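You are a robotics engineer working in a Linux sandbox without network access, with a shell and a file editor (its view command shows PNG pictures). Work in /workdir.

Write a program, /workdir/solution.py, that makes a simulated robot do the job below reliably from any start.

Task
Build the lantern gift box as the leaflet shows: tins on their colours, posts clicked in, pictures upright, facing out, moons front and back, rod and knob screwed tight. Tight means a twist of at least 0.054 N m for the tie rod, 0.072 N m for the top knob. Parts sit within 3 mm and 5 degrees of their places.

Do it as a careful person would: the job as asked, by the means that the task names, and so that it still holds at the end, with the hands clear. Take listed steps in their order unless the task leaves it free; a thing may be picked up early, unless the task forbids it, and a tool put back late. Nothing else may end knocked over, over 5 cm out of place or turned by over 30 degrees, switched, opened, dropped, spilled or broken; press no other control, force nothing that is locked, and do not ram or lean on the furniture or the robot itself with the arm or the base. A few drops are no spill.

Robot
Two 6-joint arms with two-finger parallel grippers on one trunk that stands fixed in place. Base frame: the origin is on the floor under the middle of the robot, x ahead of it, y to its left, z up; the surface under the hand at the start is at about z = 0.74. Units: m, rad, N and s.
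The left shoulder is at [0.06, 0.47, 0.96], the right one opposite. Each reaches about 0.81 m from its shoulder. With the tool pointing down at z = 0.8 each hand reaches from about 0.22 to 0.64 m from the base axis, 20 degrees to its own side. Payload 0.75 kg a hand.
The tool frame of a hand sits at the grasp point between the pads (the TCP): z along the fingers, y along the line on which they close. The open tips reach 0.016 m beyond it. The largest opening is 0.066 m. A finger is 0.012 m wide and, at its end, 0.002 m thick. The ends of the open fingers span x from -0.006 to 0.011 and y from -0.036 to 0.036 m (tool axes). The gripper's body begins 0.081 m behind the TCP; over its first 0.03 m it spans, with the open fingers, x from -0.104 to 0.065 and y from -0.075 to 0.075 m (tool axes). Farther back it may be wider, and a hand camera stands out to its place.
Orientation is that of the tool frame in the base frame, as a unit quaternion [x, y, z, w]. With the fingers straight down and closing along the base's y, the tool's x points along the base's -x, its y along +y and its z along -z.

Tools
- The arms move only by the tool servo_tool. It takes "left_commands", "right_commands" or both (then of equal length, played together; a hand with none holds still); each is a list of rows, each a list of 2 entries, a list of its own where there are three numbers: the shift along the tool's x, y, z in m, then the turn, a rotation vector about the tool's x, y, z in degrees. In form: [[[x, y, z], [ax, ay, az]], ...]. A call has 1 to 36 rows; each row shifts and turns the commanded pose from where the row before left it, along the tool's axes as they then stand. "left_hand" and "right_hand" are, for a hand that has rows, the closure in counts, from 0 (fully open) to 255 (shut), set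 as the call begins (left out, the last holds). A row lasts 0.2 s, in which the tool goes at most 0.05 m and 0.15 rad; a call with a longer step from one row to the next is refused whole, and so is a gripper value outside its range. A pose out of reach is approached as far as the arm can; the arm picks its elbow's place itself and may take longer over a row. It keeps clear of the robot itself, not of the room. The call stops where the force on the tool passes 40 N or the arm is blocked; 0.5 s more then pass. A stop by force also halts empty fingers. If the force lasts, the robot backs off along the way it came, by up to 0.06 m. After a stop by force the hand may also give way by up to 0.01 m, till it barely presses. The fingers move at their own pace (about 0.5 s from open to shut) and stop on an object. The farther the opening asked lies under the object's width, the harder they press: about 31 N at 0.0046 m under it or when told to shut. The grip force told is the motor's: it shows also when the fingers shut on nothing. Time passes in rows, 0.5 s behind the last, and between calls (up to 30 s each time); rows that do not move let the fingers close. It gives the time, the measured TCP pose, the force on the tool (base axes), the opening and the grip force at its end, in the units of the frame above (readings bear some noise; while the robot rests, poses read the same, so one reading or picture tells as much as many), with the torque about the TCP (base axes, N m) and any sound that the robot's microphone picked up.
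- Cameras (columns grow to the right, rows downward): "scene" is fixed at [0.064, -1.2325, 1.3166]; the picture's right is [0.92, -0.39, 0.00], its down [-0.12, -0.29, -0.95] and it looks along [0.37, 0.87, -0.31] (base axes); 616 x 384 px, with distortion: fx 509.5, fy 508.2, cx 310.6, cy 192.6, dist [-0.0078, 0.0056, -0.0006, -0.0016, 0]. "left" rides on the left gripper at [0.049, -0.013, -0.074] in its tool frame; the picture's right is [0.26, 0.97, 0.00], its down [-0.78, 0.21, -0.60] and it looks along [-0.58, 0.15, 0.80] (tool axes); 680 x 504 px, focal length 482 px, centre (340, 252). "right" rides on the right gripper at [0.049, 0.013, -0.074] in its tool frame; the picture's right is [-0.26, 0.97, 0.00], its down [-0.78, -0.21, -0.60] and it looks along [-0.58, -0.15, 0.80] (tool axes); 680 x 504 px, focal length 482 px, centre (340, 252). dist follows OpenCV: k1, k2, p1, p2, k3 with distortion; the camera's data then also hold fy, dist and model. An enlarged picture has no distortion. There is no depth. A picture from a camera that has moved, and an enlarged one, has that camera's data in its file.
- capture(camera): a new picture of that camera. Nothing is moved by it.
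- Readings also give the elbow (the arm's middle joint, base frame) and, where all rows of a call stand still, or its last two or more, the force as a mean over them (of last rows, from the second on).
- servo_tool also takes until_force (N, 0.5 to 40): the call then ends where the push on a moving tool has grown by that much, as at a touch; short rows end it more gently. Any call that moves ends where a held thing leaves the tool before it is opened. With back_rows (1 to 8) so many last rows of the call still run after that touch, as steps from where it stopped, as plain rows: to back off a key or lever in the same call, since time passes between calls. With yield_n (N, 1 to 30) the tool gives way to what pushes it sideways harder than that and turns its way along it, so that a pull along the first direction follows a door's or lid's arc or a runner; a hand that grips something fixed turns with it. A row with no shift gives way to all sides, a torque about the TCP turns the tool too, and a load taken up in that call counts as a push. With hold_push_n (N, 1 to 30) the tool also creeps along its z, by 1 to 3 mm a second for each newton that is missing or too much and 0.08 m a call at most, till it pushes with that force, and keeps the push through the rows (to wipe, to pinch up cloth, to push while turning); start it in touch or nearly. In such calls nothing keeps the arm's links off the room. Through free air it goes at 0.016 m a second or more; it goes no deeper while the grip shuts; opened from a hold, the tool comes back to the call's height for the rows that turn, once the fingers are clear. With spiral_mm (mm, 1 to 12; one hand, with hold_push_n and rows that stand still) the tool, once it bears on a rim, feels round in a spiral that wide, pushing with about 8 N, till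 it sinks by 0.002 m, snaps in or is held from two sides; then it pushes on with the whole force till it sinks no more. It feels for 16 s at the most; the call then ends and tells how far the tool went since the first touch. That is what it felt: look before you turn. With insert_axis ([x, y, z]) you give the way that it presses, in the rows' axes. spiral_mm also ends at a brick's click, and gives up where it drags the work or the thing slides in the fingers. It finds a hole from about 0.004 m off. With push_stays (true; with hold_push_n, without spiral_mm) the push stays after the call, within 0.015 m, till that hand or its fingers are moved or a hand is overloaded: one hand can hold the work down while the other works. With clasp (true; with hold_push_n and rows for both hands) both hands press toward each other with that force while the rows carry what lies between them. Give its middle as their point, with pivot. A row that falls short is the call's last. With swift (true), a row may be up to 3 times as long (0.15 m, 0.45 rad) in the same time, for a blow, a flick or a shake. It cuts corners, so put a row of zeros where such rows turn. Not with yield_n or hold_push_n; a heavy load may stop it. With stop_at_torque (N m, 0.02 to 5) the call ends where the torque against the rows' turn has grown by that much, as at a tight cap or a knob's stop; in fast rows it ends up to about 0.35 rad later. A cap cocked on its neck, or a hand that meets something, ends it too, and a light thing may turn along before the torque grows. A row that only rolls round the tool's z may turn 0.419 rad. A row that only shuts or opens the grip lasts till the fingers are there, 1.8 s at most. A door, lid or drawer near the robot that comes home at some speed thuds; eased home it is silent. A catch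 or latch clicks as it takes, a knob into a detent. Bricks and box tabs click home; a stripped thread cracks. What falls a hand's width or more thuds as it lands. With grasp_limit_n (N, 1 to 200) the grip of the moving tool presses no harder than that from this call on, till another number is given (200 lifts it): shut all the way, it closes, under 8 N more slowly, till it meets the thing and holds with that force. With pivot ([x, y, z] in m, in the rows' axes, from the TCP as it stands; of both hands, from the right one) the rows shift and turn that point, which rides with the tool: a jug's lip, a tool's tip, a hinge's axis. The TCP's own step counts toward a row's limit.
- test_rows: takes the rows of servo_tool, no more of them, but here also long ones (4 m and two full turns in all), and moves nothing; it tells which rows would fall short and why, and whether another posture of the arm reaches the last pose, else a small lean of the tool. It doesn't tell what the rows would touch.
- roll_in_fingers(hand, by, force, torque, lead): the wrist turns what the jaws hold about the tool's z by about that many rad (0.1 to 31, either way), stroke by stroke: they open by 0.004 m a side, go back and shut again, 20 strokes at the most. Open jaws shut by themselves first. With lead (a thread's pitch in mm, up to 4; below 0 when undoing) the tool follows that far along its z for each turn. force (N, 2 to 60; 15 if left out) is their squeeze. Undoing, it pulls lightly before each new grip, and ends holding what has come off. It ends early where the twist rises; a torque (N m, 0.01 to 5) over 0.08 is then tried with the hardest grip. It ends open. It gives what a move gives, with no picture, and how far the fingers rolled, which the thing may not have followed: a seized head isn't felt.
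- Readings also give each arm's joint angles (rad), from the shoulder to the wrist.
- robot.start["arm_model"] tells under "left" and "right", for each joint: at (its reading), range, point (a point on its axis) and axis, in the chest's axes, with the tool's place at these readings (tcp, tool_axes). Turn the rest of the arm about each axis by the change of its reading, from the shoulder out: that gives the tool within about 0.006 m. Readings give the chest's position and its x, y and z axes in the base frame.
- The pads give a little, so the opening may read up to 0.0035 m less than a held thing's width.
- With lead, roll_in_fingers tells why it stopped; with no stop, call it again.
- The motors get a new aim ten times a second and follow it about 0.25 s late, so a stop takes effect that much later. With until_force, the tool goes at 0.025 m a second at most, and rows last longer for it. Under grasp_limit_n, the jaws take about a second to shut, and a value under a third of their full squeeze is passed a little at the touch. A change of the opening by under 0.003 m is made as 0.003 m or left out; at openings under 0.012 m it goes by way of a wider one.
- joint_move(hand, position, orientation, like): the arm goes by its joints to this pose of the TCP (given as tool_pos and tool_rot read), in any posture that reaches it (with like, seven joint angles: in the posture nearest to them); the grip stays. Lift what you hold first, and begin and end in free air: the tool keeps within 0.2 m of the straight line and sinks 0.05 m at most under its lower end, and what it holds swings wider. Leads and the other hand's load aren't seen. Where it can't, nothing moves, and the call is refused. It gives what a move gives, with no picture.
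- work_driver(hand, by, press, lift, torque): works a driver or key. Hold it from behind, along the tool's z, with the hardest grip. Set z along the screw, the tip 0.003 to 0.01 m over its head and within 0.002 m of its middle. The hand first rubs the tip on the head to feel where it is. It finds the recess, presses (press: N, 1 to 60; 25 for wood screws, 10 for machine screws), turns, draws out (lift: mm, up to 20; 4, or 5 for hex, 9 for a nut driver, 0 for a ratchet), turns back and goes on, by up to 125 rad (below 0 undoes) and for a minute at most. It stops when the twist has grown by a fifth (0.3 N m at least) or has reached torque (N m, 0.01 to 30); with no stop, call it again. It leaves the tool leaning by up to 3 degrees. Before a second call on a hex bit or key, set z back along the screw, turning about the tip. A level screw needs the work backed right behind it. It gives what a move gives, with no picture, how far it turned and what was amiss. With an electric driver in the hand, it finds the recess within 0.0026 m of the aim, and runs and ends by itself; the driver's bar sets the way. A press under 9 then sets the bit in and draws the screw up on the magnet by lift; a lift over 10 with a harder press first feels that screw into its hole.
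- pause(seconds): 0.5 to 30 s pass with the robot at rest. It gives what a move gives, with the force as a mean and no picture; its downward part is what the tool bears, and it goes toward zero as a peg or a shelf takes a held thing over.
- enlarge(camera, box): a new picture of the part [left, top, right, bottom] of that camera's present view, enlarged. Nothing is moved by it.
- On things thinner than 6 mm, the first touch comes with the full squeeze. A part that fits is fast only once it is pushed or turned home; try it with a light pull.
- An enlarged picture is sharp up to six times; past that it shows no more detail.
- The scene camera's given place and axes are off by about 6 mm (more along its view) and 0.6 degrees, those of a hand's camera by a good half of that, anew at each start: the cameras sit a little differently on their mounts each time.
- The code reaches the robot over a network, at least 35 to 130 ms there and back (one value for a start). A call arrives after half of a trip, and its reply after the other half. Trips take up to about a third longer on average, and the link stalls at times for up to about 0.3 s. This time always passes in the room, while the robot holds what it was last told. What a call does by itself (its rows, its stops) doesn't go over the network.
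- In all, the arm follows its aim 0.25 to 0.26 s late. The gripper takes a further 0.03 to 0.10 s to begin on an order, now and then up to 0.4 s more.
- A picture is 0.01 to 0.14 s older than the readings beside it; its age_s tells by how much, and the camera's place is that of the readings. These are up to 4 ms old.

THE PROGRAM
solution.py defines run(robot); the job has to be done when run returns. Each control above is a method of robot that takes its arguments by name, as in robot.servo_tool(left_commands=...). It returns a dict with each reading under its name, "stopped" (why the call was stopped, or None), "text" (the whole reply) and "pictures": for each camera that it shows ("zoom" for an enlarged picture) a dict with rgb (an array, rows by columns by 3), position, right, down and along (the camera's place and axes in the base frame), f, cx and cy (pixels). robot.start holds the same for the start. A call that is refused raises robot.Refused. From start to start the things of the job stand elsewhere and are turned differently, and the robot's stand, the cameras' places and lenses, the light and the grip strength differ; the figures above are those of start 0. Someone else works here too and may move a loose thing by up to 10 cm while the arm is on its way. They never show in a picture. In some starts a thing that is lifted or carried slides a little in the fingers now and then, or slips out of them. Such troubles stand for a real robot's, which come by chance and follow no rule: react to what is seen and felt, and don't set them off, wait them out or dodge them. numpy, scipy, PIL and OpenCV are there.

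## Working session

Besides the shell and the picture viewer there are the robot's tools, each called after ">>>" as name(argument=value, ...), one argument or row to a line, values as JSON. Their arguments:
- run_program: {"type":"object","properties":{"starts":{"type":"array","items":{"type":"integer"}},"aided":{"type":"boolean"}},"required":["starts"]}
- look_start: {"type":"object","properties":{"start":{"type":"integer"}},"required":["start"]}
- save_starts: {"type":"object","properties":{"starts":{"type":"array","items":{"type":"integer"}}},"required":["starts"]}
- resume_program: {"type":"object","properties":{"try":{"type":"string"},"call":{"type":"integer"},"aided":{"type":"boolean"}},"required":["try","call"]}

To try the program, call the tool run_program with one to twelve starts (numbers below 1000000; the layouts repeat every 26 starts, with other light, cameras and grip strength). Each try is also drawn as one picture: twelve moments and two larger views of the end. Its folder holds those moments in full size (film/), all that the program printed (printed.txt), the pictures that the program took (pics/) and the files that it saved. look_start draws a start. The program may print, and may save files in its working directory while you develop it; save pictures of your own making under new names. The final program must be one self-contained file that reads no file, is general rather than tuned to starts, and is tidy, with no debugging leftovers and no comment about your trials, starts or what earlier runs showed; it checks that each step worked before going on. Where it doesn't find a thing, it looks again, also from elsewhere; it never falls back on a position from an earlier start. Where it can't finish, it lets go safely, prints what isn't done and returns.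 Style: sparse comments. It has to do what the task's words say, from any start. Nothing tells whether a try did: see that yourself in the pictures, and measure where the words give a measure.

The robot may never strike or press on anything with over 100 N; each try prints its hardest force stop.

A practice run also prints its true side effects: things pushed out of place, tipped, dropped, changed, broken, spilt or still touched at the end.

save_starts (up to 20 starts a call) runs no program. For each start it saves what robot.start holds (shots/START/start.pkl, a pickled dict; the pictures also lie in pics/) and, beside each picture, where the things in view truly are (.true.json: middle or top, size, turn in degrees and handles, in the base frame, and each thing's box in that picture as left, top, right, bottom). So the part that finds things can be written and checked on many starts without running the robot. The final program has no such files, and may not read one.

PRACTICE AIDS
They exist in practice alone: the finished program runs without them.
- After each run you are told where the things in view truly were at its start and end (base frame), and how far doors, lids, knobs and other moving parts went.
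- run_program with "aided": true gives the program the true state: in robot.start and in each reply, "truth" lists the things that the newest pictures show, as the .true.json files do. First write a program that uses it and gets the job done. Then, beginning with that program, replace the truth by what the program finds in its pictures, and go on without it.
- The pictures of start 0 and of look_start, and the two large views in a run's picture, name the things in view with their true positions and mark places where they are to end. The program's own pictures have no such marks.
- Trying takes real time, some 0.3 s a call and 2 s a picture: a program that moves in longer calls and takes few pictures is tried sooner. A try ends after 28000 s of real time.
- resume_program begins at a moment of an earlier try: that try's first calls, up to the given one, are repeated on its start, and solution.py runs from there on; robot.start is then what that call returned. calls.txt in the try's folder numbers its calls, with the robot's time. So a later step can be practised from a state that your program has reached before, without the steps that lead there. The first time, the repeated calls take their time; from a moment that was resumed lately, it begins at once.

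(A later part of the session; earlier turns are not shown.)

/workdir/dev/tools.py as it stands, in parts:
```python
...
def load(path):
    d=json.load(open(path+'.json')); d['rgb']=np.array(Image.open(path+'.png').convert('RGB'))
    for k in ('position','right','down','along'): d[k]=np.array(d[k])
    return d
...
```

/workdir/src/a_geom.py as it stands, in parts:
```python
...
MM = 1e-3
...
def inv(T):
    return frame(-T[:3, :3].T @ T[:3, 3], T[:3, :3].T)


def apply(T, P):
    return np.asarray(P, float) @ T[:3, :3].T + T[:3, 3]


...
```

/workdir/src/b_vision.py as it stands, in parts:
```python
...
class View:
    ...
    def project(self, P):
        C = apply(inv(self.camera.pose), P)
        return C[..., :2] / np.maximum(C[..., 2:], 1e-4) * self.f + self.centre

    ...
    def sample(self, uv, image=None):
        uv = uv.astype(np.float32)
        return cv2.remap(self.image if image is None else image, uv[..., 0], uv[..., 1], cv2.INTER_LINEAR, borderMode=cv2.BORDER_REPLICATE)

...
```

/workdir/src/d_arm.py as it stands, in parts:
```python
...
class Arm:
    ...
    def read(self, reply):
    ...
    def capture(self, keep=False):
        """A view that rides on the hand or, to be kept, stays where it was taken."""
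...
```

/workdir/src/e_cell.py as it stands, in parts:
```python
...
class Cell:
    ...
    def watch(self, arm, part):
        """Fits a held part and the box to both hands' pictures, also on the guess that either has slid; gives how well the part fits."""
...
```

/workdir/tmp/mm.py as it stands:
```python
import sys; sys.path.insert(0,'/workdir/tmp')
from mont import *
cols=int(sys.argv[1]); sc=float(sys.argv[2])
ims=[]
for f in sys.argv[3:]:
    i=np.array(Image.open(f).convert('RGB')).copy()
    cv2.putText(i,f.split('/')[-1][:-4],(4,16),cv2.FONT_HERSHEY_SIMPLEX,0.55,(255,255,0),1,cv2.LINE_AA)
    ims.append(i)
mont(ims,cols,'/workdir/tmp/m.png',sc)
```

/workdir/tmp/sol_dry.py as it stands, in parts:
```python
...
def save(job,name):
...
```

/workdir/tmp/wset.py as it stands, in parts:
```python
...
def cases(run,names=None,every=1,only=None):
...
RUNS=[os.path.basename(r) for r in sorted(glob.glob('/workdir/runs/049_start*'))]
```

View /workdir/tmp/m.png

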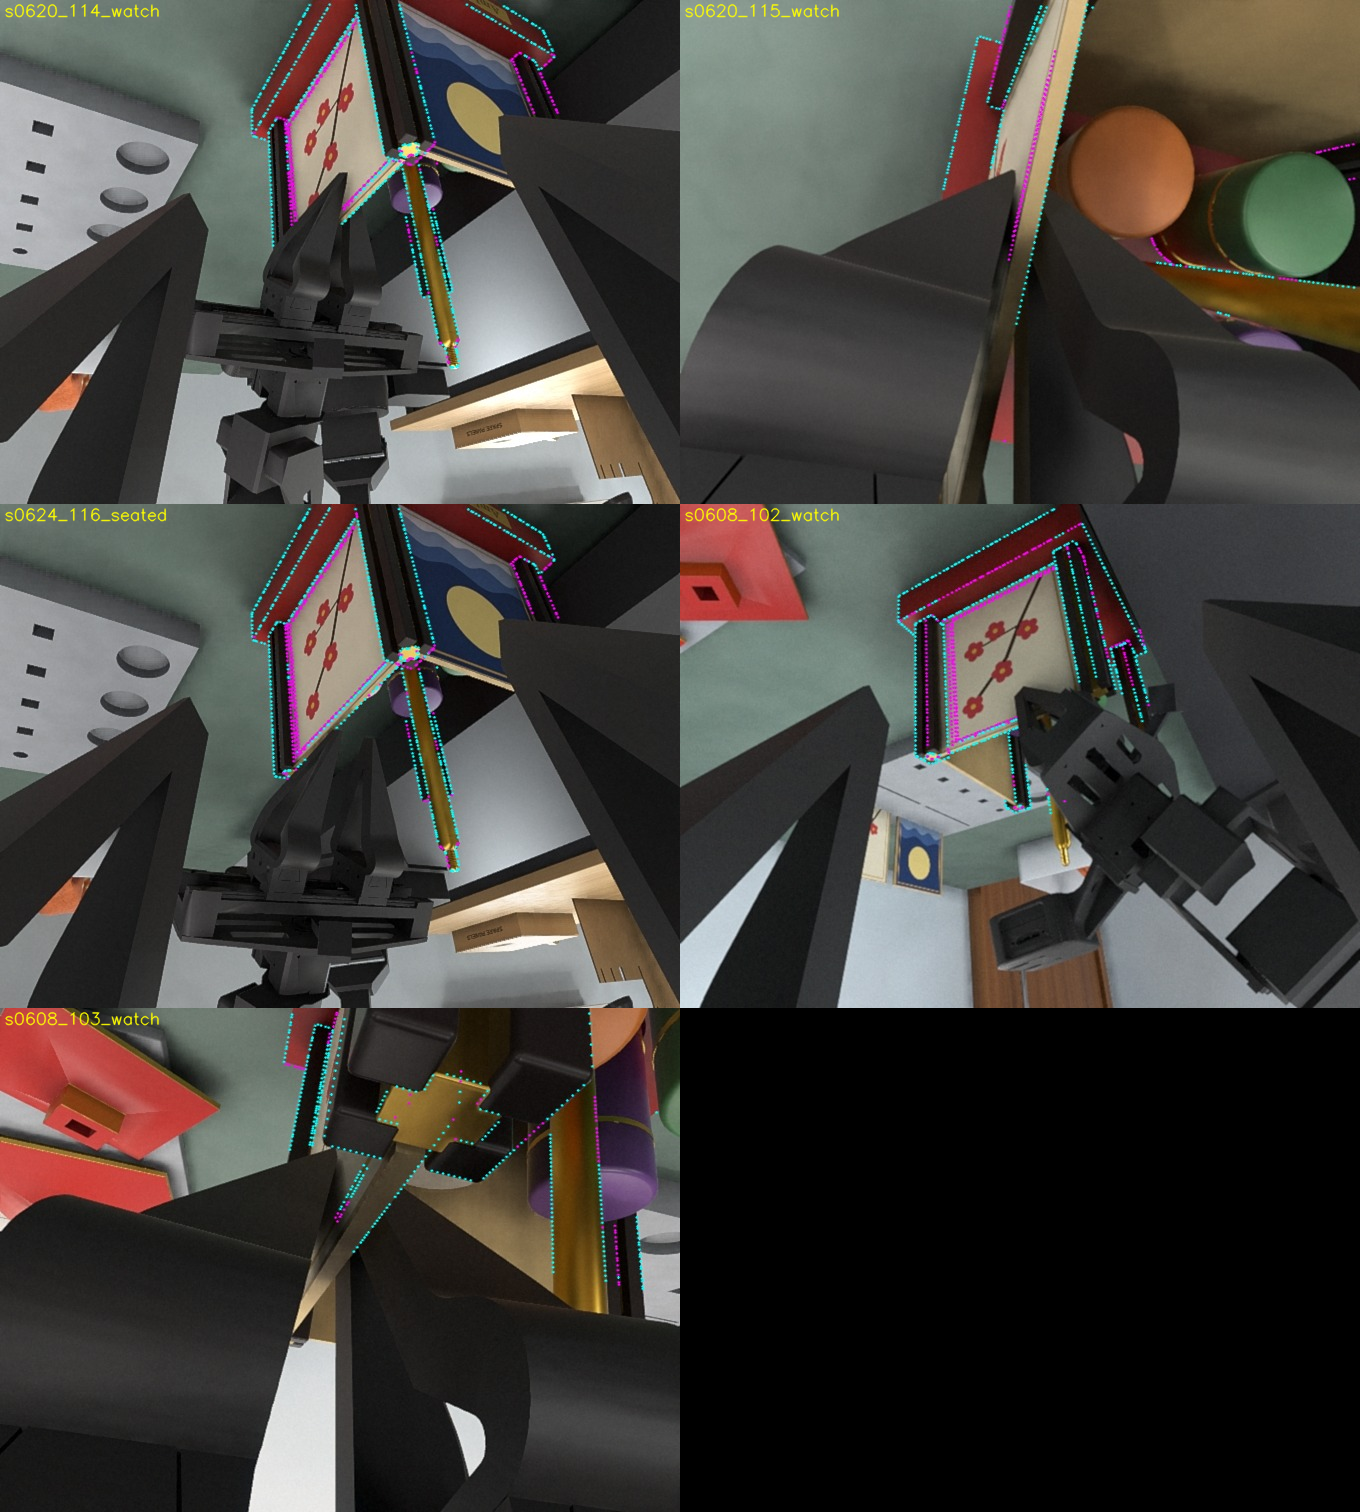

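```bash
cd /workdir; ls runs/050_start73/ | head -20; ls runs/050_start73/pics | wc -l;  ls runs/050_start73/pics | grep -E "^06(19|20|24)|^6(19|20|24)"; cat tmp/wset.py; cat tmp/w7.py; cat tmp/w8.py; cat dev/aided.py
```

```text
calls.txt
film
film.png
log.txt
pics
printed.txt
s0003_1_sight.jpg
s0005_2_sight.jpg
s0007_3_sight.jpg
s0009_4_sight.jpg
s0011_5_sight.jpg
s0016_6_sight.jpg
s0018_7_sight.jpg
s0020_8_sight.jpg
s0022_9_sight.jpg
s0024_10_sight.jpg
s0028_11_sight.jpg
s0030_12_sight.jpg
s0035_13_roof.jpg
s0035_14_roof.jpg
240
# cases of watch() rebuilt from a run's log, trace and pictures
import os; os.environ['OMP_NUM_THREADS']=os.environ['OPENBLAS_NUM_THREADS']='1'
import sys,re,glob,json,pickle,time,copy
os.makedirs('/workdir/tmp/w%d'%os.getpid(),exist_ok=True); os.chdir('/workdir/tmp/w%d'%os.getpid())
exec(compile(open(os.environ.get('SOL','/workdir/solution.py')).read(),'/workdir/solution.py','exec'))
cv2.setNumThreads(1)
import builtins; builtins.CLASSES=globals()
from PIL import Image
def unp(p):
    class U(pickle.Unpickler):
        def persistent_load(s,p): return None
    return U(open(p,'rb')).load()[1]
SH={}
def shapes(job):
    for b in job.things+[job.knob]:
        if b.name not in SH:
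            SH[b.name]={'post':post_shape,'rod':rod_shape,'base':base_shape,'knob':knob_shape,'tin':tin_shape,'panel':panel_shape,'rack':rack_shape,
                'large roof':lambda:roof_shape(*LARGE_ROOF),'small roof':lambda:roof_shape(*SMALL_ROOF)}[b.name]()
        b.shape=SH[b.name]
def part_of(job,K):
    return (job.tins+job.posts+[job.rod]+[job.panels[i] for i in (1,0,3,2)]+job.roofs+[job.knob])[K-4]
def pic(f):
    j=json.load(open(f[:-3]+'json')); j['rgb']=np.array(Image.open(f).convert('RGB')); return j
def cases(run,names=None,every=1,only=None):
    d='/workdir/runs/'+run+'/'
    calls=[l.split()[3] for l in open(d+'calls.txt') if l[0].isdigit()]
    nums=[int(l.split()[0]) for l in open(d+'calls.txt') if l[0].isdigit()]
    files=sorted((f for f in glob.glob(d+'pics/*.png') if not os.path.basename(f).startswith('000_')),key=lambda f:int(os.path.basename(f).split('_')[0]))
    T=pickle.load(open(d+'trace.pkl','rb')); P={}; R={}; i=k=0
    for n,c in zip(nums,calls):
        if c=='capture': P[n]=files[k]; k+=1; R[n]=T[i-1][3] if i else None
        else: i+=1
    K=None; cnt=0
    for l in open(d+'log.txt'):
        w=l.split()
        if len(w)>2 and w[1]=='STEP': K=int(w[2]); job=None; dB=np.eye(4); dP=np.eye(4)
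        if len(w)>2 and w[1]=='watch':
            c=int(w[0][1:-1]); m=re.findall(r'\[([^\[\]]*)\]',l)
            dB=dB@twist(np.array(m[-1].split(),float)*spread(1,1))
            dp=twist(np.array(m[-2].split(),float)*spread(1,1))
            cnt+=1
            if (names and not any(n in l.split('[')[1] for n in names)) or cnt%every or (only and c not in only): continue
            if job is None:
                job=unp(d+f'step{K}.pkl'); B0=job.base.T.copy(); shapes(job); part=part_of(job,K)
                if os.path.exists(d+f'step{K+1}.pkl'):
                    j2=unp(d+f'step{K+1}.pkl'); part.grip,part.goal=part_of(j2,K).grip,part_of(j2,K).goal
                    if j2.rack is not None: job.rack.T=j2.rack.T
                elif part.name=='tin': part.grip=frame(EZ*.062,aim(0,5*DEG))
                elif part.name=='panel': part.grip=job.edge_grip(0,45,9)
                else: job=None; continue
                if part not in job.things: job.things.append(part)
            arm=job.left if K<17 else job.right
            for a in job.arms: a.read(R[c]); a.load=None
            part.parent,part.T,arm.load=arm.hand,inv(part.grip),part
            job.base.T=B0@dB
            arm.capture=lambda keep=False,f=P[c],a=arm:View(pic(f),a.camera)
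            arm.mate.capture=lambda keep=False,f=P[c-1],a=arm.mate:View(pic(f),a.camera)
            yield (run,c),job,arm,part
RUNS=[os.path.basename(r) for r in sorted(glob.glob('/workdir/runs/049_start*'))]
# reference by watch from the grip pose, then recovery from perturbed beliefs
exec(open('/workdir/tmp/wset.py').read())
snap=note=lambda *a:None
rng=np.random.default_rng(1); half=int(sys.argv[1]); every=int(sys.argv[2]); names=sys.argv[3].split(',') if len(sys.argv)>3 else None
for r in [r for r in RUNS if r[-2:] not in('29','62','57')][half::2]:
  for key,job,arm,part in cases(r,names,every=every):
    t=time.time(); B=job.base.T.copy()
    try: job.watch(arm,part)
    except Trouble as e: print(key,part.name,e); continue
    t=time.time()-t; ref=part.T.copy(); st=job.stats; d0=untwist(inv(part.grip)@inv(ref))/spread(1,1); out=[]
    for k in range(3):
        g=arm.pose[2,:3]; x=np.r_[g*rng.uniform(0,16)+rng.normal(0,2,3)*[1,0,1],0,rng.normal(0,5),0]
        part.T=twist(x*spread(1,1))@ref; job.base.T=B
        try: job.watch(arm,part)
        except Trouble: out.append('T'); continue
        e=max(norm(apply(part.T,p)-apply(ref,p)) for p in (np.zeros(3),EZ*part.shape.skin[:,2].max()))/MM
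        out.append(round(e,1) if e<2 else (round(e),round(job.stats[1][1],2)))
    print(key[0][-2:],key[1],part.name,[(h,round(s,2)) for h,s in st[0]],round(st[1][1],2),'box',round(st[2][1],2),d0.round(1),out,round(t,1),flush=True)
exec(open('/workdir/tmp/wset.py').read())
def note(*a): print(key,*a[1:])
for x in sys.argv[1:]:
  r,c=x.split(':')
  for key,job,arm,part in cases('049_start'+r,only=[int(c)]):
    try: job.watch(arm,part)
    except Trouble as e: print(e)
os.system('cd /workdir; python tmp/mm.py 4 0.6 $(ls -tr %s/s*.jpg)'%os.getcwd())
def guess(job,robot):
    g=lambda n:truths(robot,n)
    b=g('lantern base')[0]; job.base=Body('base',base_shape(),level(*b['centre'][:2],.742,b['yaw']*DEG))
    posts=np.array(sorted([t['centre'] for t in g('corner post')],key=lambda c:c[1])); rod=np.array(g('tie rod')[0]['centre'])
    d=rod-posts[0]; yaw=np.arctan2(-d[0],d[1]); c=(posts.sum(0)+rod)/5
    rack=job.rack=Body('rack',rack_shape(),level(c[0],c[1],.74,yaw))
    job.tins=[Body('tin',tin_shape(),frame(np.array(p)*MM),rack) for p in TIN_SLOTS]
    job.posts=[Body('post',post_shape(),frame(np.array(p)*MM),rack) for p in POST_SLOTS]
    job.rod=Body('rod',rod_shape(),frame(np.array(ROD_SLOT)*MM),rack)
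    job.panels=[Body('panel',panel_shape(),frame(np.array(p)*MM,rot(EY*DEG*(2.7 if p[0]>100 else 0))),rack) for p in PANEL_SLOTS]
    job.roofs=[]
    for n,h,t in (('large roof',LARGE_ROOF,0),('small roof',SMALL_ROOF,0)):
        b=g(n)[0]; job.roofs.append(Body(n,roof_shape(*h),level(*b['centre'][:2],.749,b['yaw']*DEG)))
    job.things=[job.base,rack,job.rod]+job.tins+job.posts+job.panels+job.roofs
def survey(job):
    L,R=job.arms
    job.rest(R)
    stock=job.tins+job.posts+[job.rod,job.rack]+job.panels[:2]
    for arm,body,tg,focus,views in ((L,job.rack,stock,apply(job.rack.T,(-.02,0,.08)),[((-30,),.36,(0,)),((-85,-70),.33,(10,)),((15,0),.36,(25,10)),((-40,),.3,(30,20))]),
            (R,job.base,[job.base],job.base.place+[0,0,.03],[((40,),.33,(0,10)),((100,85),.3,(10,20)),((-5,10),.3,(20,10)),((50,),.24,(35,25))])):
        V=[]
        for az,d,t in views:
            job.travel(arm,job.viewpoint(arm,focus,az,(d,d+.05),t),still=4); v=arm.capture(); V.append((v,arm.reply))
        job.measure_mount(arm,[v for v,_ in V])
        for v,r in V:
            arm.read(r)
            if job.sight(arm,v,body,tg,60): job.calibration.solve()
        note(arm.side,arm.offsets/DEG,job.calibration.misses)
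        if arm is L: job.rest(L)
def save(job,name):
    class P(pickle.Pickler):
        def persistent_id(s,o): return 'robot' if o is job.left.robot else None
        def reducer_override(s,o):
            if isinstance(o,type) and o.__module__=='<run_path>': return eval,('__import__("builtins").CLASSES["%s"]'%o.__name__,)
            return NotImplemented
    keep=[getattr(a,'reply',None) for a in job.arms]
    for a in job.arms: a.reply=None
    P(open(name+'.pkl','wb')).dump((CALLS[0],job))
    for a,k in zip(job.arms,keep): a.reply=k
    note('SAVED',name,'real',round(time.time()-T0))
def restore(robot,path):
    import builtins; builtins.CLASSES=globals()
    class U(pickle.Unpickler):
        def persistent_load(s,p): return robot
    CALLS[0],job=U(open(path,'rb')).load()
    for a in job.arms: a.__dict__.setdefault('aimed',None)
    job.room.shape=room_shape()
    for a in job.arms: a.chain.sense=np.sign(a.chain.axes[5] @ a.chain.tool[:3, 2])
    job.__dict__.setdefault('knob',Body('knob',knob_shape()))
    for r,h in zip(job.roofs,(LARGE_ROOF,SMALL_ROOF)): r.shape=roof_shape(*h)
    for b in job.things:
        f={'post':post_shape,'rod':rod_shape,'base':base_shape,'knob':knob_shape}.get(b.name)
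        if f: b.shape=f()
    return job
T0=time.time()
def bench(job):
    L,R=job.arms
    job.slide_base(); c=job.base.place+[0,0,.03]
    job.calibrate(R,job.base,[job.base],c,[((70,),.28,(15,)),((130,120),.28,(10,))]); job.rest(R)
    job.calibrate(L,job.base,[job.base],c,[((-70,),.28,(15,)),((-130,-120),.28,(10,))])
    note(L.offsets/DEG,R.offsets/DEG,job.calibration.misses); note(job.base.place*1000,yaw_of(job.base.T)/DEG,job.rack.place*1000)
```

```bash
cd /workdir; cat > tmp/pf.py <<'E'
import sys,glob,os
def picfile(run,call):
    d='/workdir/runs/'+run+'/'
    L=[l.split() for l in open(d+'calls.txt') if l[0].isdigit()]
    files=sorted((f for f in glob.glob(d+'pics/*.png') if not os.path.basename(f).startswith('000_')),key=lambda f:int(os.path.basename(f).split('_')[0]))
    k=0
    for w in L:
        if w[3]=='capture':
            if int(w[0])==call: return files[k]
            k+=1
if __name__=='__main__':
    for c in sys.argv[2:]: print(picfile(sys.argv[1],int(c)))
E
python - <<'E'
import sys; sys.path.insert(0,'/workdir/tmp')
from pf import picfile
from PIL import Image
a=Image.open(picfile('050_start73',624)).crop((240,0,560,290)).resize((800,725),Image.LANCZOS)
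b=Image.open(picfile('050_start57',607)).crop((200,20,500,292)).resize((800,725),Image.LANCZOS)
m=Image.new('RGB',(1600,725)); m.paste(a,(0,0)); m.paste(b,(800,0)); m.save('/workdir/tmp/m.png')
E
```

```text
(no output)
```

View /workdir/tmp/m.png

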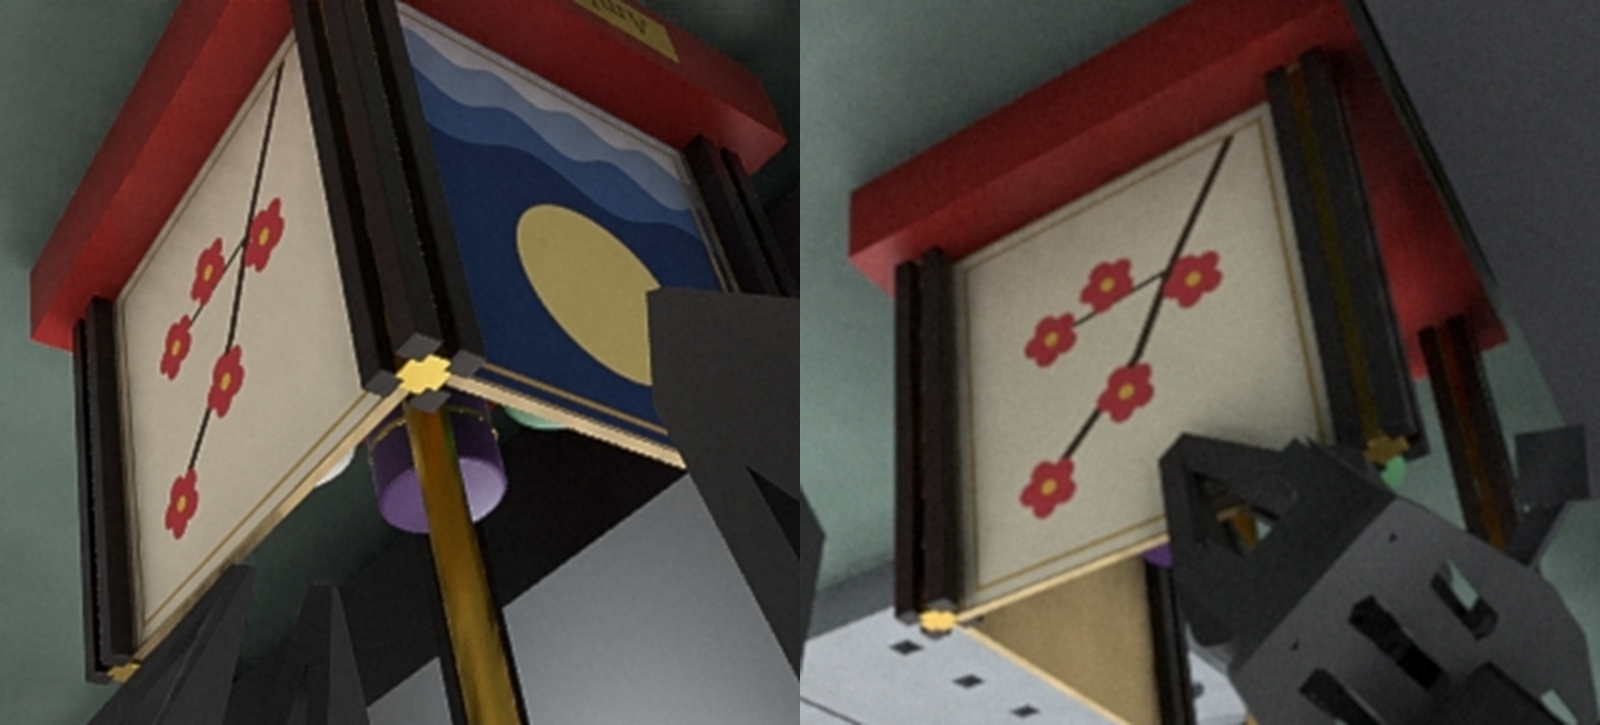

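```bash
cd /workdir; sed -i "s#glob.glob('/workdir/runs/049_start\*')#glob.glob('/workdir/runs/'+os.environ.get('RUN','050')+'_start*')#" tmp/wset.py; sed -i "s#cases('049_start'+r#cases(os.environ.get('RUN','050')+'_start'+r#" tmp/w8.py
cat > tmp/rect.py <<'E'
exec(open('/workdir/tmp/wset.py').read())
snap=note=lambda *a:None
acc={True:[],False:[]}
Y,Z=np.meshgrid(np.arange(64,-64,-0.2),np.arange(132,-4,-0.2))
for r in RUNS[4:9]:
  for key,job,arm,part in cases(r,['panel'],every=1):
    try: job.watch(arm,part)
    except Trouble as e: continue
    if job.stats[0][0][1]<0.6: continue
    v=arm.mate.capture()
    if apply(inv(part.pose),v.camera.place)[0]>-0.12: continue
    P=apply(part.pose,np.stack([0*Y-1.5,Y,Z],-1).reshape(-1,3)*MM)
    im=v.sample(v.project(P).reshape(*Y.shape,2),v.rgb.astype(np.float32))
    acc[part in job.moons].append(im/np.median(im)*110); print(key,part in job.moons,job.stats[0],flush=True)
out=np.hstack([np.median(acc[k],0) for k in (True,False)])
np.save('/workdir/tmp/rect.npy',out)
Image.fromarray(np.clip(out*np.r_[np.full(640,.6),np.full(640,1.7)][None,:,None],0,255).astype(np.uint8)).save('/workdir/tmp/m.png')
E
timeout 550 python tmp/rect.py
```

```text
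('050_start71', 476) True [(537, 0.8817733990147784), (112, 0.7225806451612903)]
('050_start71', 484) True [(548, 0.8392036753445635), (86, 0.5657894736842105)]
('050_start71', 493) True [(171, 0.6602316602316602), (90, 0.743801652892562)]
('050_start71', 518) False [(580, 0.882800608828006), (168, 0.9545454545454546)]
('050_start71', 528) False [(520, 0.8828522920203735), (165, 0.9166666666666666)]
('050_start72', 504) False [(614, 0.9109792284866469), (127, 0.6105769230769231)]
('050_start72', 515) False [(658, 0.9563953488372093), (182, 0.9430051813471503)]
('050_start72', 530) False [(613, 0.9162929745889388), (176, 0.8461538461538461)]
('050_start72', 536) False [(595, 0.875), (175, 0.8536585365853658)]
('050_start72', 542) False [(631, 0.9417910447761194), (192, 0.9142857142857143)]
('050_start72', 548) False [(577, 0.8768996960486323), (193, 0.9278846153846154)]
('050_start72', 555) False [(516, 0.9084507042253521), (179, 0.8605769230769231)]
('050_start72', 600) True [(670, 0.9585121602288984), (225, 0.9533898305084746)]
('050_start72', 611) True [(556, 0.9407783417935702), (187, 0.7695473251028807)]
('050_start72', 620) True [(194, 0.7950819672131147), (45, 0.8653846153846154)]
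('050_start73', 478) True [(603, 0.8959881129271917), (203, 0.9227272727272727)]
('050_start73', 494) True [(533, 0.8709150326797386), (181, 0.7448559670781894)]
('050_start73', 501) True [(591, 0.898176291793313), (179, 0.7396694214876033)]
('050_start73', 507) True [(606, 0.9366306027820711), (171, 0.6979591836734694)]
('050_start73', 513) True [(612, 0.9066666666666666), (169, 0.6954732510288066)]
('050_start73', 520) True [(510, 0.8747855917667239), (209, 0.8260869565217391)]
('050_start73', 529) True [(237, 0.7011834319526628), (95, 0.95)]
('050_start75', 552) True [(592, 0.9192546583850931), (185, 0.9068627450980392)]
('050_start75', 558) True [(612, 0.9161676646706587), (186, 0.93)]
('050_start75', 566) True [(516, 0.9148936170212766), (182, 0.8878048780487805)]
('050_start75', 629) False [(542, 0.8017751479289941), (100, 0.6756756756756757)]
('050_start75', 636) False [(473, 0.7754098360655738), (97, 0.4898989898989899)]
('050_start75', 744) False [(706, 0.9711141678129298), (173, 0.7521739130434782)]
('050_start75', 750) False [(687, 0.9635343618513323), (167, 0.7260869565217392)]
('050_start75', 759) False [(162, 0.6136363636363636), (56, 0.6436781609195402)]
```

View /workdir/tmp/m.png

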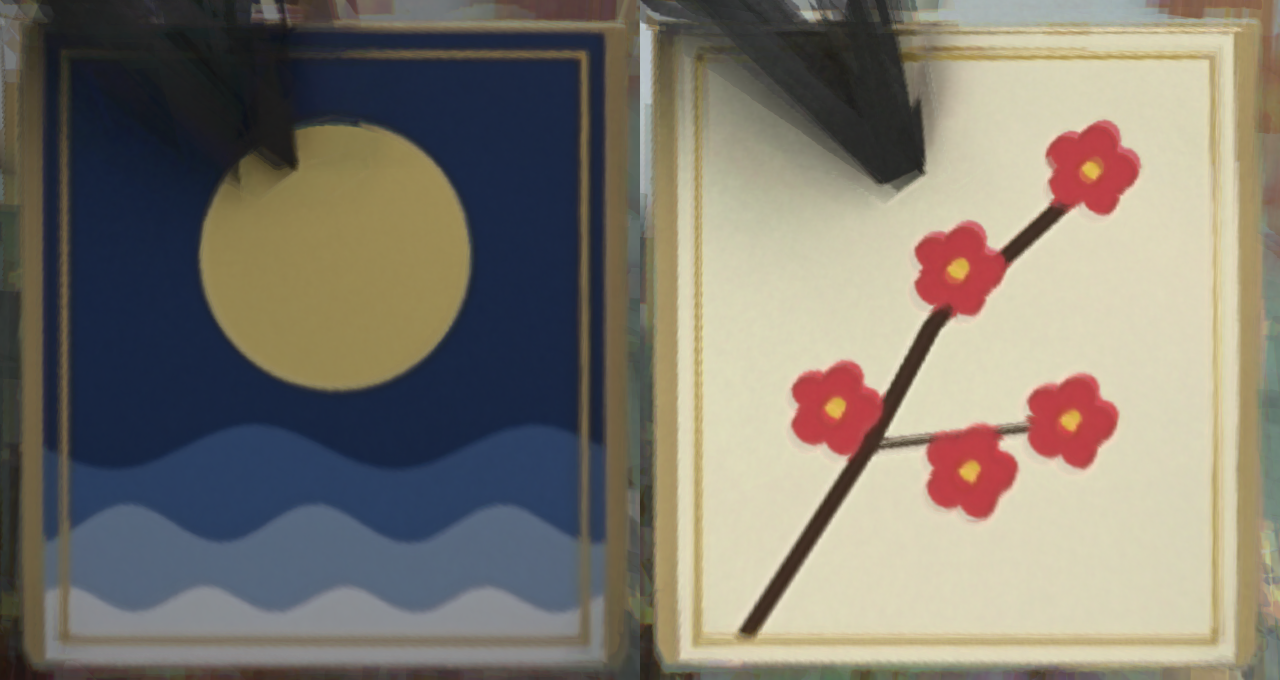

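```bash
cd /workdir; sed -i 's/    try: job.watch(arm,part)/    arm.mate.update=lambda:None\n    try: job.watch(arm,part)/; s/RUNS\[4:9\]/RUNS/; s/every=1/every=2/; s/<0.6: continue/<0.8: del arm.mate.update; continue/' tmp/rect.py
python - <<'E'
s=open('/workdir/tmp/rect.py').read()
s=s.replace("except Trouble as e: continue","except Trouble as e: del arm.mate.update; continue").replace("    v=arm.mate.capture()","    del arm.mate.update\n    v=arm.mate.capture()")
s=s.replace("np.save(","pickle.dump(acc,open('/workdir/tmp/acc.pkl','wb')); np.save(").replace("*np.r_[np.full(640,.6),np.full(640,1.7)][None,:,None]","*np.r_[np.full(640,.8),np.full(640,1.7)][None,:,None]")
open('/workdir/tmp/rect.py','w').write(s)
E
timeout 570 python tmp/rect.py | wc -l
python - <<'E'
import numpy as np,cv2,pickle
acc=pickle.load(open('/workdir/tmp/acc.pkl','rb'))
for im in acc[True]:
    g=im[...,1]-im[...,2]; m=(g>0.5*(np.median(g[230:280,300:360])+np.median(g[230:280,100:160]))).astype(np.uint8)
    n,l,st,c=cv2.connectedComponentsWithStats(m); k=l[300,336]
    cs=cv2.findContours((l==k).astype(np.uint8),cv2.RETR_EXTERNAL,cv2.CHAIN_APPROX_NONE)[0][0][:,0].astype(float); cs=cs[(cs[:,1]>240)|(cs[:,0]>380)]
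    a=np.linalg.lstsq(np.c_[2*cs,np.ones(len(cs))],(cs**2).sum(1),rcond=None)[0]; print('moon',round(64-.2*a[0],1),round(132-.2*a[1],1),round(.2*np.sqrt(a[2]+a[0]**2+a[1]**2),1))
for im in acc[False]+[np.median(acc[False],0)]:
    g=(im[...,0]-im[...,1])/im.sum(2); m=cv2.morphologyEx((g>0.5*(np.percentile(g,98)+np.median(g))).astype(np.uint8),cv2.MORPH_OPEN,np.ones((9,9)))
    cs=[c for c in cv2.findContours(m,cv2.RETR_EXTERNAL,cv2.CHAIN_APPROX_NONE)[0] if 3000<cv2.contourArea(c)<9000]
    o=[]
    for c in cs:
        M=cv2.moments(c); x,y=M['m10']/M['m00'],M['m01']/M['m00']; d=(c[:,0]-[x,y])*[-.2,-.2]; t=np.arctan2(d[:,1],d[:,0]); r=np.hypot(*d.T)
        a=np.linalg.lstsq(np.c_[np.ones(len(t)),np.cos(5*t),np.sin(5*t)],r,rcond=None)[0]
        o.append((round(64-.2*x,1),round(132-.2*y,1),round(a[0],1),round(np.hypot(a[1],a[2]),1),round(np.degrees(np.arctan2(a[2],a[1]))/5)))
    print([tuple(map(float,x)) for x in o])
E
```

```text
44
moon -2.3 82.4 27.1
moon -2.2 82.3 27.1
moon -2.3 82.1 27.1
moon -2.2 82.2 27.0
moon -2.2 82.2 27.0
moon -2.2 82.2 27.0
moon -2.3 82.4 27.1
moon -2.2 82.9 27.0
moon -0.0 94.1 34.4
moon -2.2 82.3 27.1
moon -2.3 82.4 27.0
moon -2.2 82.1 26.9
moon -2.2 82.4 27.0
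moon -2.3 82.3 27.1
moon -2.3 82.2 27.0
moon -2.2 82.3 27.1
moon -2.3 82.3 27.1
moon -2.3 82.3 27.1
moon -2.3 82.3 27.0
moon -2.2 81.6 26.8
moon -2.3 82.4 27.0
moon -2.0 82.1 27.0
[(-2.3, 38.6, 8.5, 1.0, -34.0), (-22.5, 48.6, 8.4, 1.0, -35.0), (24.1, 50.8, 8.7, 1.0, 36.0), (-0.1, 78.8, 8.5, 0.9, 34.0), (-26.8, 99.1, 8.5, 1.1, 35.0)]
[(-2.3, 38.7, 8.5, 1.1, -35.0), (-22.5, 48.7, 8.4, 1.1, -35.0), (24.2, 50.8, 8.7, 1.1, 36.0), (-0.0, 78.9, 8.5, 1.0, 35.0), (-26.8, 99.2, 8.5, 1.1, 35.0)]
[(-2.2, 38.7, 8.5, 1.0, -35.0), (-22.5, 48.6, 8.4, 1.0, -35.0), (24.2, 50.9, 8.6, 1.2, -36.0), (-0.0, 78.9, 8.5, 1.0, 35.0), (-26.8, 99.1, 8.5, 1.1, 34.0)]
[(-2.2, 38.7, 8.5, 1.0, -35.0), (-22.5, 48.6, 8.4, 1.0, -35.0), (24.2, 50.8, 8.7, 1.1, 36.0), (-0.1, 78.9, 8.6, 0.9, 34.0), (-26.8, 99.2, 8.5, 1.1, 35.0)]
[(-2.3, 38.9, 8.2, 1.0, -35.0), (-22.6, 48.8, 8.1, 1.0, -35.0), (23.9, 50.7, 8.6, 1.0, 35.0), (-0.1, 78.8, 8.3, 0.9, 34.0), (-26.9, 99.2, 8.3, 1.1, 34.0)]
[(-2.3, 38.7, 8.3, 1.0, -35.0), (-22.5, 48.7, 8.2, 1.0, -35.0), (24.0, 50.7, 8.6, 1.0, 35.0), (-0.0, 78.8, 8.3, 0.9, 34.0), (-26.9, 99.2, 8.3, 1.1, 35.0)]
[(-2.3, 38.8, 8.3, 1.0, -35.0), (-22.5, 48.7, 8.2, 1.0, -35.0), (24.0, 50.7, 8.6, 1.0, 35.0), (-0.0, 78.8, 8.4, 1.0, 34.0), (-26.8, 99.2, 8.3, 1.1, 35.0)]
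[(-2.2, 38.8, 8.3, 1.0, -35.0), (-22.5, 48.7, 8.1, 1.0, -35.0), (24.0, 50.7, 8.5, 0.9, 36.0), (-0.0, 78.8, 8.3, 0.9, 34.0), (-26.9, 99.1, 8.3, 1.1, 34.0)]
[(-2.2, 38.6, 8.3, 1.0, -34.0), (-22.5, 48.5, 8.2, 1.0, -35.0), (24.1, 50.7, 8.6, 1.0, 35.0), (0.0, 78.7, 8.4, 0.9, 34.0), (-28.2, 98.1, 6.9, 1.1, 34.0)]
[(-2.2, 38.6, 8.4, 1.0, -34.0), (-22.5, 48.6, 8.3, 1.0, -35.0), (24.2, 50.8, 8.5, 1.2, 35.0), (0.0, 78.8, 8.5, 0.9, 34.0), (-28.3, 98.3, 6.9, 1.1, 33.0)]
[]
[(-2.3, 38.6, 8.3, 1.0, -35.0), (-22.5, 48.6, 8.2, 1.0, -35.0), (24.0, 50.7, 8.6, 1.0, 36.0), (0.0, 78.9, 8.4, 0.9, 34.0), (-28.0, 98.4, 6.8, 1.1, 35.0)]
[]
[(-2.3, 38.7, 8.6, 1.1, -35.0), (-22.6, 48.7, 8.5, 1.1, -36.0), (24.2, 50.9, 8.7, 1.1, 36.0), (-0.1, 78.9, 8.6, 1.0, 35.0), (-26.9, 99.2, 8.5, 1.1, 35.0)]
[(-2.2, 38.8, 8.6, 1.0, -35.0), (-22.5, 48.7, 8.4, 1.0, -35.0), (24.3, 51.0, 8.7, 1.1, 36.0), (0.0, 78.9, 8.6, 1.0, 35.0), (-26.8, 99.2, 8.6, 1.1, 35.0)]
[(-2.2, 38.8, 8.6, 1.0, -35.0), (-22.4, 48.7, 8.5, 1.0, -35.0), (24.4, 51.1, 8.7, 1.1, -36.0), (0.1, 79.0, 8.6, 1.0, 35.0), (-26.7, 99.1, 8.6, 1.1, 35.0)]
[(-2.2, 38.6, 8.6, 1.0, -35.0), (-22.4, 48.5, 8.4, 1.0, -35.0), (24.2, 50.8, 8.7, 1.0, -36.0), (-0.0, 78.8, 8.6, 1.0, 35.0), (-26.7, 99.0, 8.5, 1.1, 35.0)]
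[(-2.2, 38.9, 8.5, 1.0, -34.0), (-22.5, 48.8, 8.4, 1.1, -36.0), (24.3, 51.0, 8.6, 1.2, 36.0), (-0.0, 79.0, 8.5, 1.0, 34.0), (-26.9, 99.2, 8.5, 1.1, 35.0)]
[(-2.3, 38.8, 8.5, 1.1, -35.0), (-22.5, 48.7, 8.4, 1.1, -35.0), (24.3, 51.0, 8.6, 1.2, 36.0), (-0.1, 78.9, 8.5, 1.0, 35.0), (-26.9, 99.2, 8.5, 1.1, 35.0)]
[(-2.3, 38.7, 8.5, 1.1, -35.0), (-22.5, 48.6, 8.4, 1.1, -35.0), (24.3, 50.9, 8.6, 1.1, 36.0), (-0.0, 78.8, 8.5, 1.0, 35.0), (-26.9, 99.1, 8.6, 1.1, 35.0)]
[]
[(-2.3, 38.6, 8.6, 1.0, -34.0), (-22.5, 48.5, 8.5, 1.0, -35.0), (24.2, 50.7, 8.8, 1.1, -36.0), (-0.1, 78.7, 8.6, 1.0, 35.0), (-26.9, 99.0, 8.6, 1.1, 34.0)]
[(-2.2, 38.7, 8.5, 1.0, -35.0), (-22.5, 48.6, 8.4, 1.0, -36.0), (24.2, 50.8, 8.7, 1.1, 36.0), (-0.0, 78.9, 8.5, 1.0, 35.0), (-26.8, 99.1, 8.5, 1.1, 35.0)]<stdin>:9: RuntimeWarning: invalid value encountered in divide
```

View /workdir/tmp/m.png

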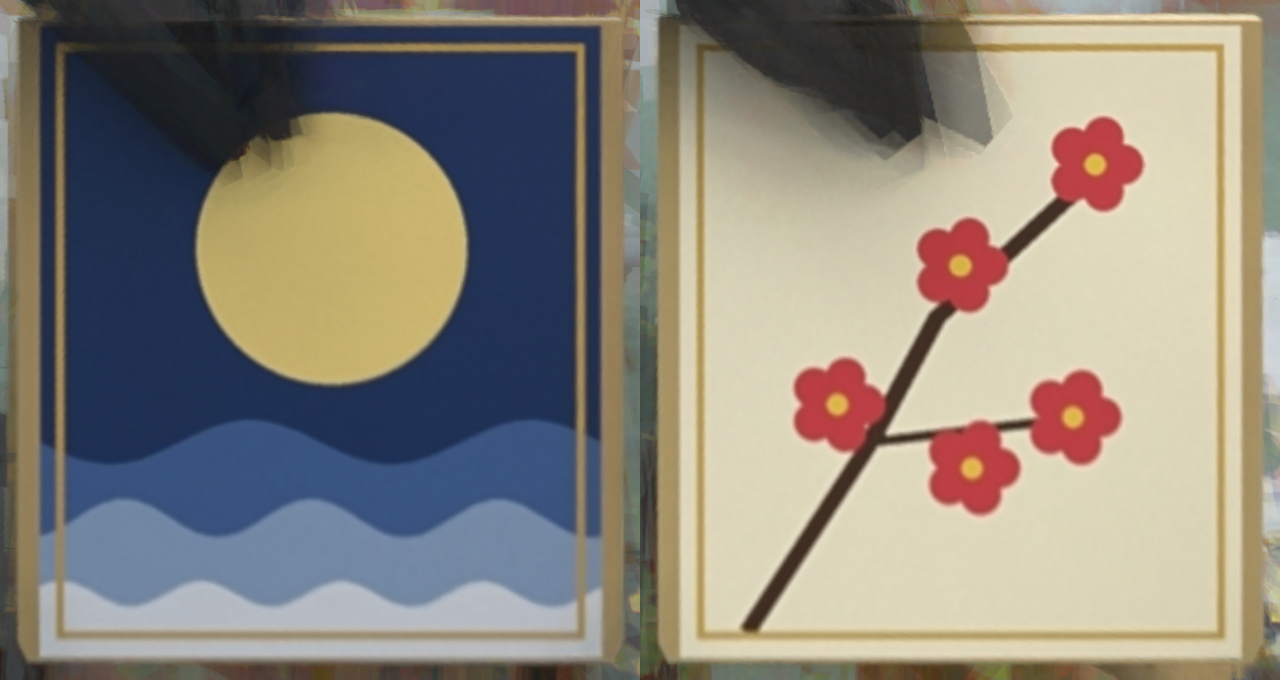

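```bash
cd /workdir; grep -n "RETRY\|STEP 12" runs/050_start74/log.txt | cut -c1-200; grep -B12 -A3 "no free way" runs/050_start74/log.txt | cut -c1-220 | head -70; grep -B6 "no free way" runs/050_start57/log.txt runs/050_start78/log.txt | cut -c1-220 | head -40; cat src/a_geom.py | sed -n 1,122p
```

```text
171:[178] RETRY no free way for the left arm ['place_tin:1932', 'lead_in:1900', 'travel:1186']
279:[326] STEP 12 the tie rod
295:[356] RETRY the rod has slid in the fingers ['place_rod:2055', 'seek:1996', 'mind:1838']
297:[360] RETRY no free way for the left arm ['place_rod:2049', 'hold:1828', 'regrip:1846', 'travel:1186']
299:[362] RETRY no free way for the left arm ['place_rod:2049', 'hold:1828', 'regrip:1846', 'travel:1186']
301:[364] RETRY no free way for the left arm ['place_rod:2049', 'hold:1828', 'regrip:1846', 'travel:1186']
303:[366] RETRY no free way for the left arm ['place_rod:2049', 'hold:1828', 'regrip:1846', 'travel:1186']
305:[368] RETRY no free way for the left arm ['place_rod:2049', 'hold:1828', 'regrip:1846', 'travel:1186']
307:[370] RETRY no free way for the left arm ['place_rod:2049', 'hold:1828', 'regrip:1846', 'travel:1186']
309:[372] RETRY no free way for the left arm ['place_rod:2049', 'hold:1828', 'regrip:1846', 'travel:1186']
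[161]    watch tin [(84, 0.71), (266, 0.82), (420, 0.97), (120, 0.81)] [7.7, 7.4, 7.2, 7.1, 5.4, 7.3] [ 0.46 -0.28 -0.5  -0.    1.39 -0.  ] [-0.32 -0.69  0.06 -0.05 -0.03 -0.07]
[161]    seen [ -0.49  -0.54 -13.57  -1.11   0.78   0.43]
[165]    seated tin (161, 0.87) [ 0.2   0.21 -0.56 -0.77  0.13  0.  ] [-0.25  0.94 -0.8   0.03  0.09  0.21]
[165] SAVED step7 real 224
[165] STEP 7 the white tin
[165]    choose tin (-13, 7.0, 119) pick z [ 0.09 -0.   -1.  ] at [ 0.  0. 72.]
[168]    rack 794 0.88 [ 1.05 -0.17  0.89 -0.01  0.04 -0.15]
[168]    confirm tin (161, 0.8518518518518519) [-0.37 -0.09  1.43  0.05  0.24 -0.  ]
[171]       settle 3 [ 0.38 -1.55  1.33] [-0.1  -0.16 -0.06]
[175]       settle 3 [-1.82 -1.97  0.33] [-0.06 -0.03 -0.28]
[176]    gripped 38.9 [ 0.73 -0.49 -0.51 -0.1   0.07 -0.1 ]
[177]    lean toward [ 0.7  -0.71  0.  ]
[178] RETRY no free way for the left arm ['place_tin:1932', 'lead_in:1900', 'travel:1186']
[180]    lean toward [ 0.7  -0.71  0.  ]
[181]    viewpoint 0.91 False [[ 0.61  0.48 -0.63]
 [ 0.12 -0.18  1.  ]]
--
[337]    gripped 10.9 [-0.11 -0.08 -0.26  0.02 -0.04 -0.  ]
[339]    viewpoint 0.88 False [[ 0.    0.87 -0.49]
 [ 0.28 -0.28  0.96]]
[342]    watch rod [(93, 0.89), (136, 0.78), (731, 0.75), (286, 0.84)] [4.6, 4.5, 4.5, 4.4, 2.9, 2.7] [-1.39 -0.1   1.61 -0.3   0.51 -0.  ] [ 0.37  1.07  0.1   0.08  0.01 -0.69]
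[346]       settle 3 [ 0.54 -0.47 -0.04] [-0.02  0.09 -0.13]
[348]    watch rod [(127, 0.93), (126, 0.72), (719, 0.74), (173, 0.62)] [3.7, 3.1, 2.5, 3.7, 3.6, 2.9] [-0.01  0.   -0.2   0.05  0.09 -0.  ] [-0.15 -0.14  0.09 -0.    0.07 -0.  ]
[352]       settle 3 [ 0.27 -1.93 -0.3 ] [-0.26 -0.08 -0.01]
[353]       push [ 0.   0.  -0.5  0.   0.   0. ] [ 0.  0. -2.] -> [ 0.22 -0.78 -3.3  -0.22 -0.13 -0.01] [ 2.8 -5.4  4.3]
[354]       push [ 0.   0.  -2.5  0.   0.   0. ] [ 0.  0. -5.] -> [ 0.48 -1.04 -3.05 -0.26 -0.29 -0.03] [0.3 1.4 5. ]
[356]    watch rod [(105, 0.85), (115, 0.75), (707, 0.74), (149, 0.62)] [2.9, 2.9, 2.7, 2.7, 3.1, 3.3] [  0.58  -0.14 -15.43   0.05  -0.09  -0.  ] [-0.41 -0.54  0.2  -0.03  0.02  0.  ]
[356] RETRY the rod has slid in the fingers ['place_rod:2055', 'seek:1996', 'mind:1838']
[359]    spot [0.29 0.28 0.74] -150.0
[360] RETRY no free way for the left arm ['place_rod:2049', 'hold:1828', 'regrip:1846', 'travel:1186']
[362]    spot [0.29 0.28 0.74] -150.0
[362] RETRY no free way for the left arm ['place_rod:2049', 'hold:1828', 'regrip:1846', 'travel:1186']
[364]    spot [0.29 0.28 0.74] -150.0
[364] RETRY no free way for the left arm ['place_rod:2049', 'hold:1828', 'regrip:1846', 'travel:1186']
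[366]    spot [0.29 0.28 0.74] -150.0
[366] RETRY no free way for the left arm ['place_rod:2049', 'hold:1828', 'regrip:1846', 'travel:1186']
[368]    spot [0.29 0.28 0.74] -150.0
[368] RETRY no free way for the left arm ['place_rod:2049', 'hold:1828', 'regrip:1846', 'travel:1186']
[370]    spot [0.29 0.28 0.74] -150.0
[370] RETRY no free way for the left arm ['place_rod:2049', 'hold:1828', 'regrip:1846', 'travel:1186']
[372]    spot [0.29 0.28 0.74] -150.0
[372] RETRY no free way for the left arm ['place_rod:2049', 'hold:1828', 'regrip:1846', 'travel:1186']
[378]       settle 3 [-1.42 -0.69 -1.03] [ 0.06  0.41 -0.22]
[387] END real 582 [274.  52.] cpu 112
runs/050_start57/log.txt-[171]    rack 793 0.96 [-0.25  0.23  0.35 -0.03  0.01  0.04]
runs/050_start57/log.txt-[171]    confirm tin (135, 0.8132530120481928) [-0.31 -0.03  0.68  0.02  0.13 -0.  ]
runs/050_start57/log.txt-[174]       settle 3 [-1.03  1.8  -2.58] [ 0.6  -0.02  0.12]
runs/050_start57/log.txt-[176]       settle 1 [ 1.06  0.77 -1.  ] [-0.05 -0.07  0.14]
runs/050_start57/log.txt-[177]    gripped 38.8 [ 0.22  0.26  0.06 -0.07  0.07 -0.02]
runs/050_start57/log.txt-[178]    lean toward [ 0.71 -0.71 -0.  ]
runs/050_start57/log.txt:[179] RETRY no free way for the left arm ['place_tin:1932', 'lead_in:1900', 'travel:1186']
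--
runs/050_start78/log.txt-[137]    rack 868 0.93 [-0.15  0.07  0.25 -0.04  0.   -0.09]
runs/050_start78/log.txt-[137]    confirm tin (156, 0.8210526315789474) [-0.31 -0.05  0.54 -0.01  0.12 -0.  ]
runs/050_start78/log.txt-[140]       settle 3 [ 0.11  0.54 -0.45] [-0.06  0.11 -0.08]
runs/050_start78/log.txt-[142]       settle 1 [-0.19  0.93 -1.34] [ 0.11 -0.    0.01]
runs/050_start78/log.txt-[143]    gripped 38.6 [-0.16  0.05 -0.   -0.23 -0.23 -0.2 ]
runs/050_start78/log.txt-[144]    lean toward [ 0.71 -0.7   0.  ]
runs/050_start78/log.txt:[145] RETRY no free way for the left arm ['place_tin:1932', 'lead_in:1900', 'travel:1186']
"""Builds the lantern gift box with two soft arms, guided by edge models fitted to the hand cameras' pictures."""
import functools
import itertools

import cv2
import numpy as np
from scipy.spatial import ConvexHull
from scipy.spatial.transform import Rotation

MM = 1e-3
DEG = np.pi / 180
EX, EY, EZ = np.eye(3)


class Trouble(Exception):
    pass


class NoView(Trouble):
    pass


class Missing(Trouble):
    def __init__(self, body, what="isn't where it was"):
        super().__init__(f"the {body.name} {what}")
        self.body = body


# ---------------------------------------------------------------- geometry

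def unit(v):
    v = np.asarray(v, float)
    return v / np.maximum(np.linalg.norm(v, axis=-1, keepdims=True), 1e-12)


def norm(v):
    return float(np.linalg.norm(v))


def rot(v):
    return cv2.Rodrigues(np.asarray(v, float))[0]


def rotvec(R):
    return Rotation.from_matrix(R[:3, :3]).as_rotvec()


def frame(p=(0, 0, 0), R=None):
    T = np.eye(4)
    T[:3, 3] = p
    if R is not None:
        T[:3, :3] = R
    return T


def level(x, y, z, yaw=0.0):
    return frame((x, y, z), rot(EZ * yaw))


def inv(T):
    return frame(-T[:3, :3].T @ T[:3, 3], T[:3, :3].T)


def apply(T, P):
    return np.asarray(P, float) @ T[:3, :3].T + T[:3, 3]


def twist(x):
    return frame(x[:3], rot(x[3:]))


def untwist(T):
    return np.r_[T[:3, 3], rotvec(T)]


def rigid(T):
    return twist(untwist(T))


def shifted(T, d):
    return frame(T[:3, 3] + d, T[:3, :3])


def yaw_of(T):
    return float(np.arctan2(T[1, 0] - T[0, 1], T[0, 0] + T[1, 1]))


def wrap(a, period=2 * np.pi):
    return (a + period / 2) % period - period / 2


def angle(a, b):
    return float(np.arccos(np.clip(unit(a) @ unit(b), -1, 1)))


def swing(a, b):
    """The least rotation that takes direction a to b."""
    return rot(unit(np.cross(a, b)) * angle(a, b))


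def turn_about(axis, a, b):
    """The angle about an axis that takes a toward b."""
    return float(np.arctan2(axis @ np.cross(a, b), a @ b - (axis @ a) * (axis @ b)))


def adjoint(T):
    """Carries twists given in the frame T over to the frame that T is given in."""
    R = T[:3, :3]
    return np.block([[R, np.cross(T[:3, 3], R.T).T], [np.zeros((3, 3)), R]])


def spread(shift, turn):
    return np.r_[np.broadcast_to(shift, 3) * MM, np.broadcast_to(turn, 3) * DEG]


def aim(heading, tilt=0.0, roll=0.0):
    """Tool axes: fingers down, then tilted out toward the heading, then rolled."""
    return rot(EZ * heading) @ rot(-EY * tilt) @ np.diag([-1.0, 1.0, -1.0]) @ rot(EZ * roll)


def blend(A, B, s):
    return frame(A[:3, 3] + s * (B[:3, 3] - A[:3, 3]), A[:3, :3] @ rot(s * rotvec(A[:3, :3].T @ B[:3, :3])))
```

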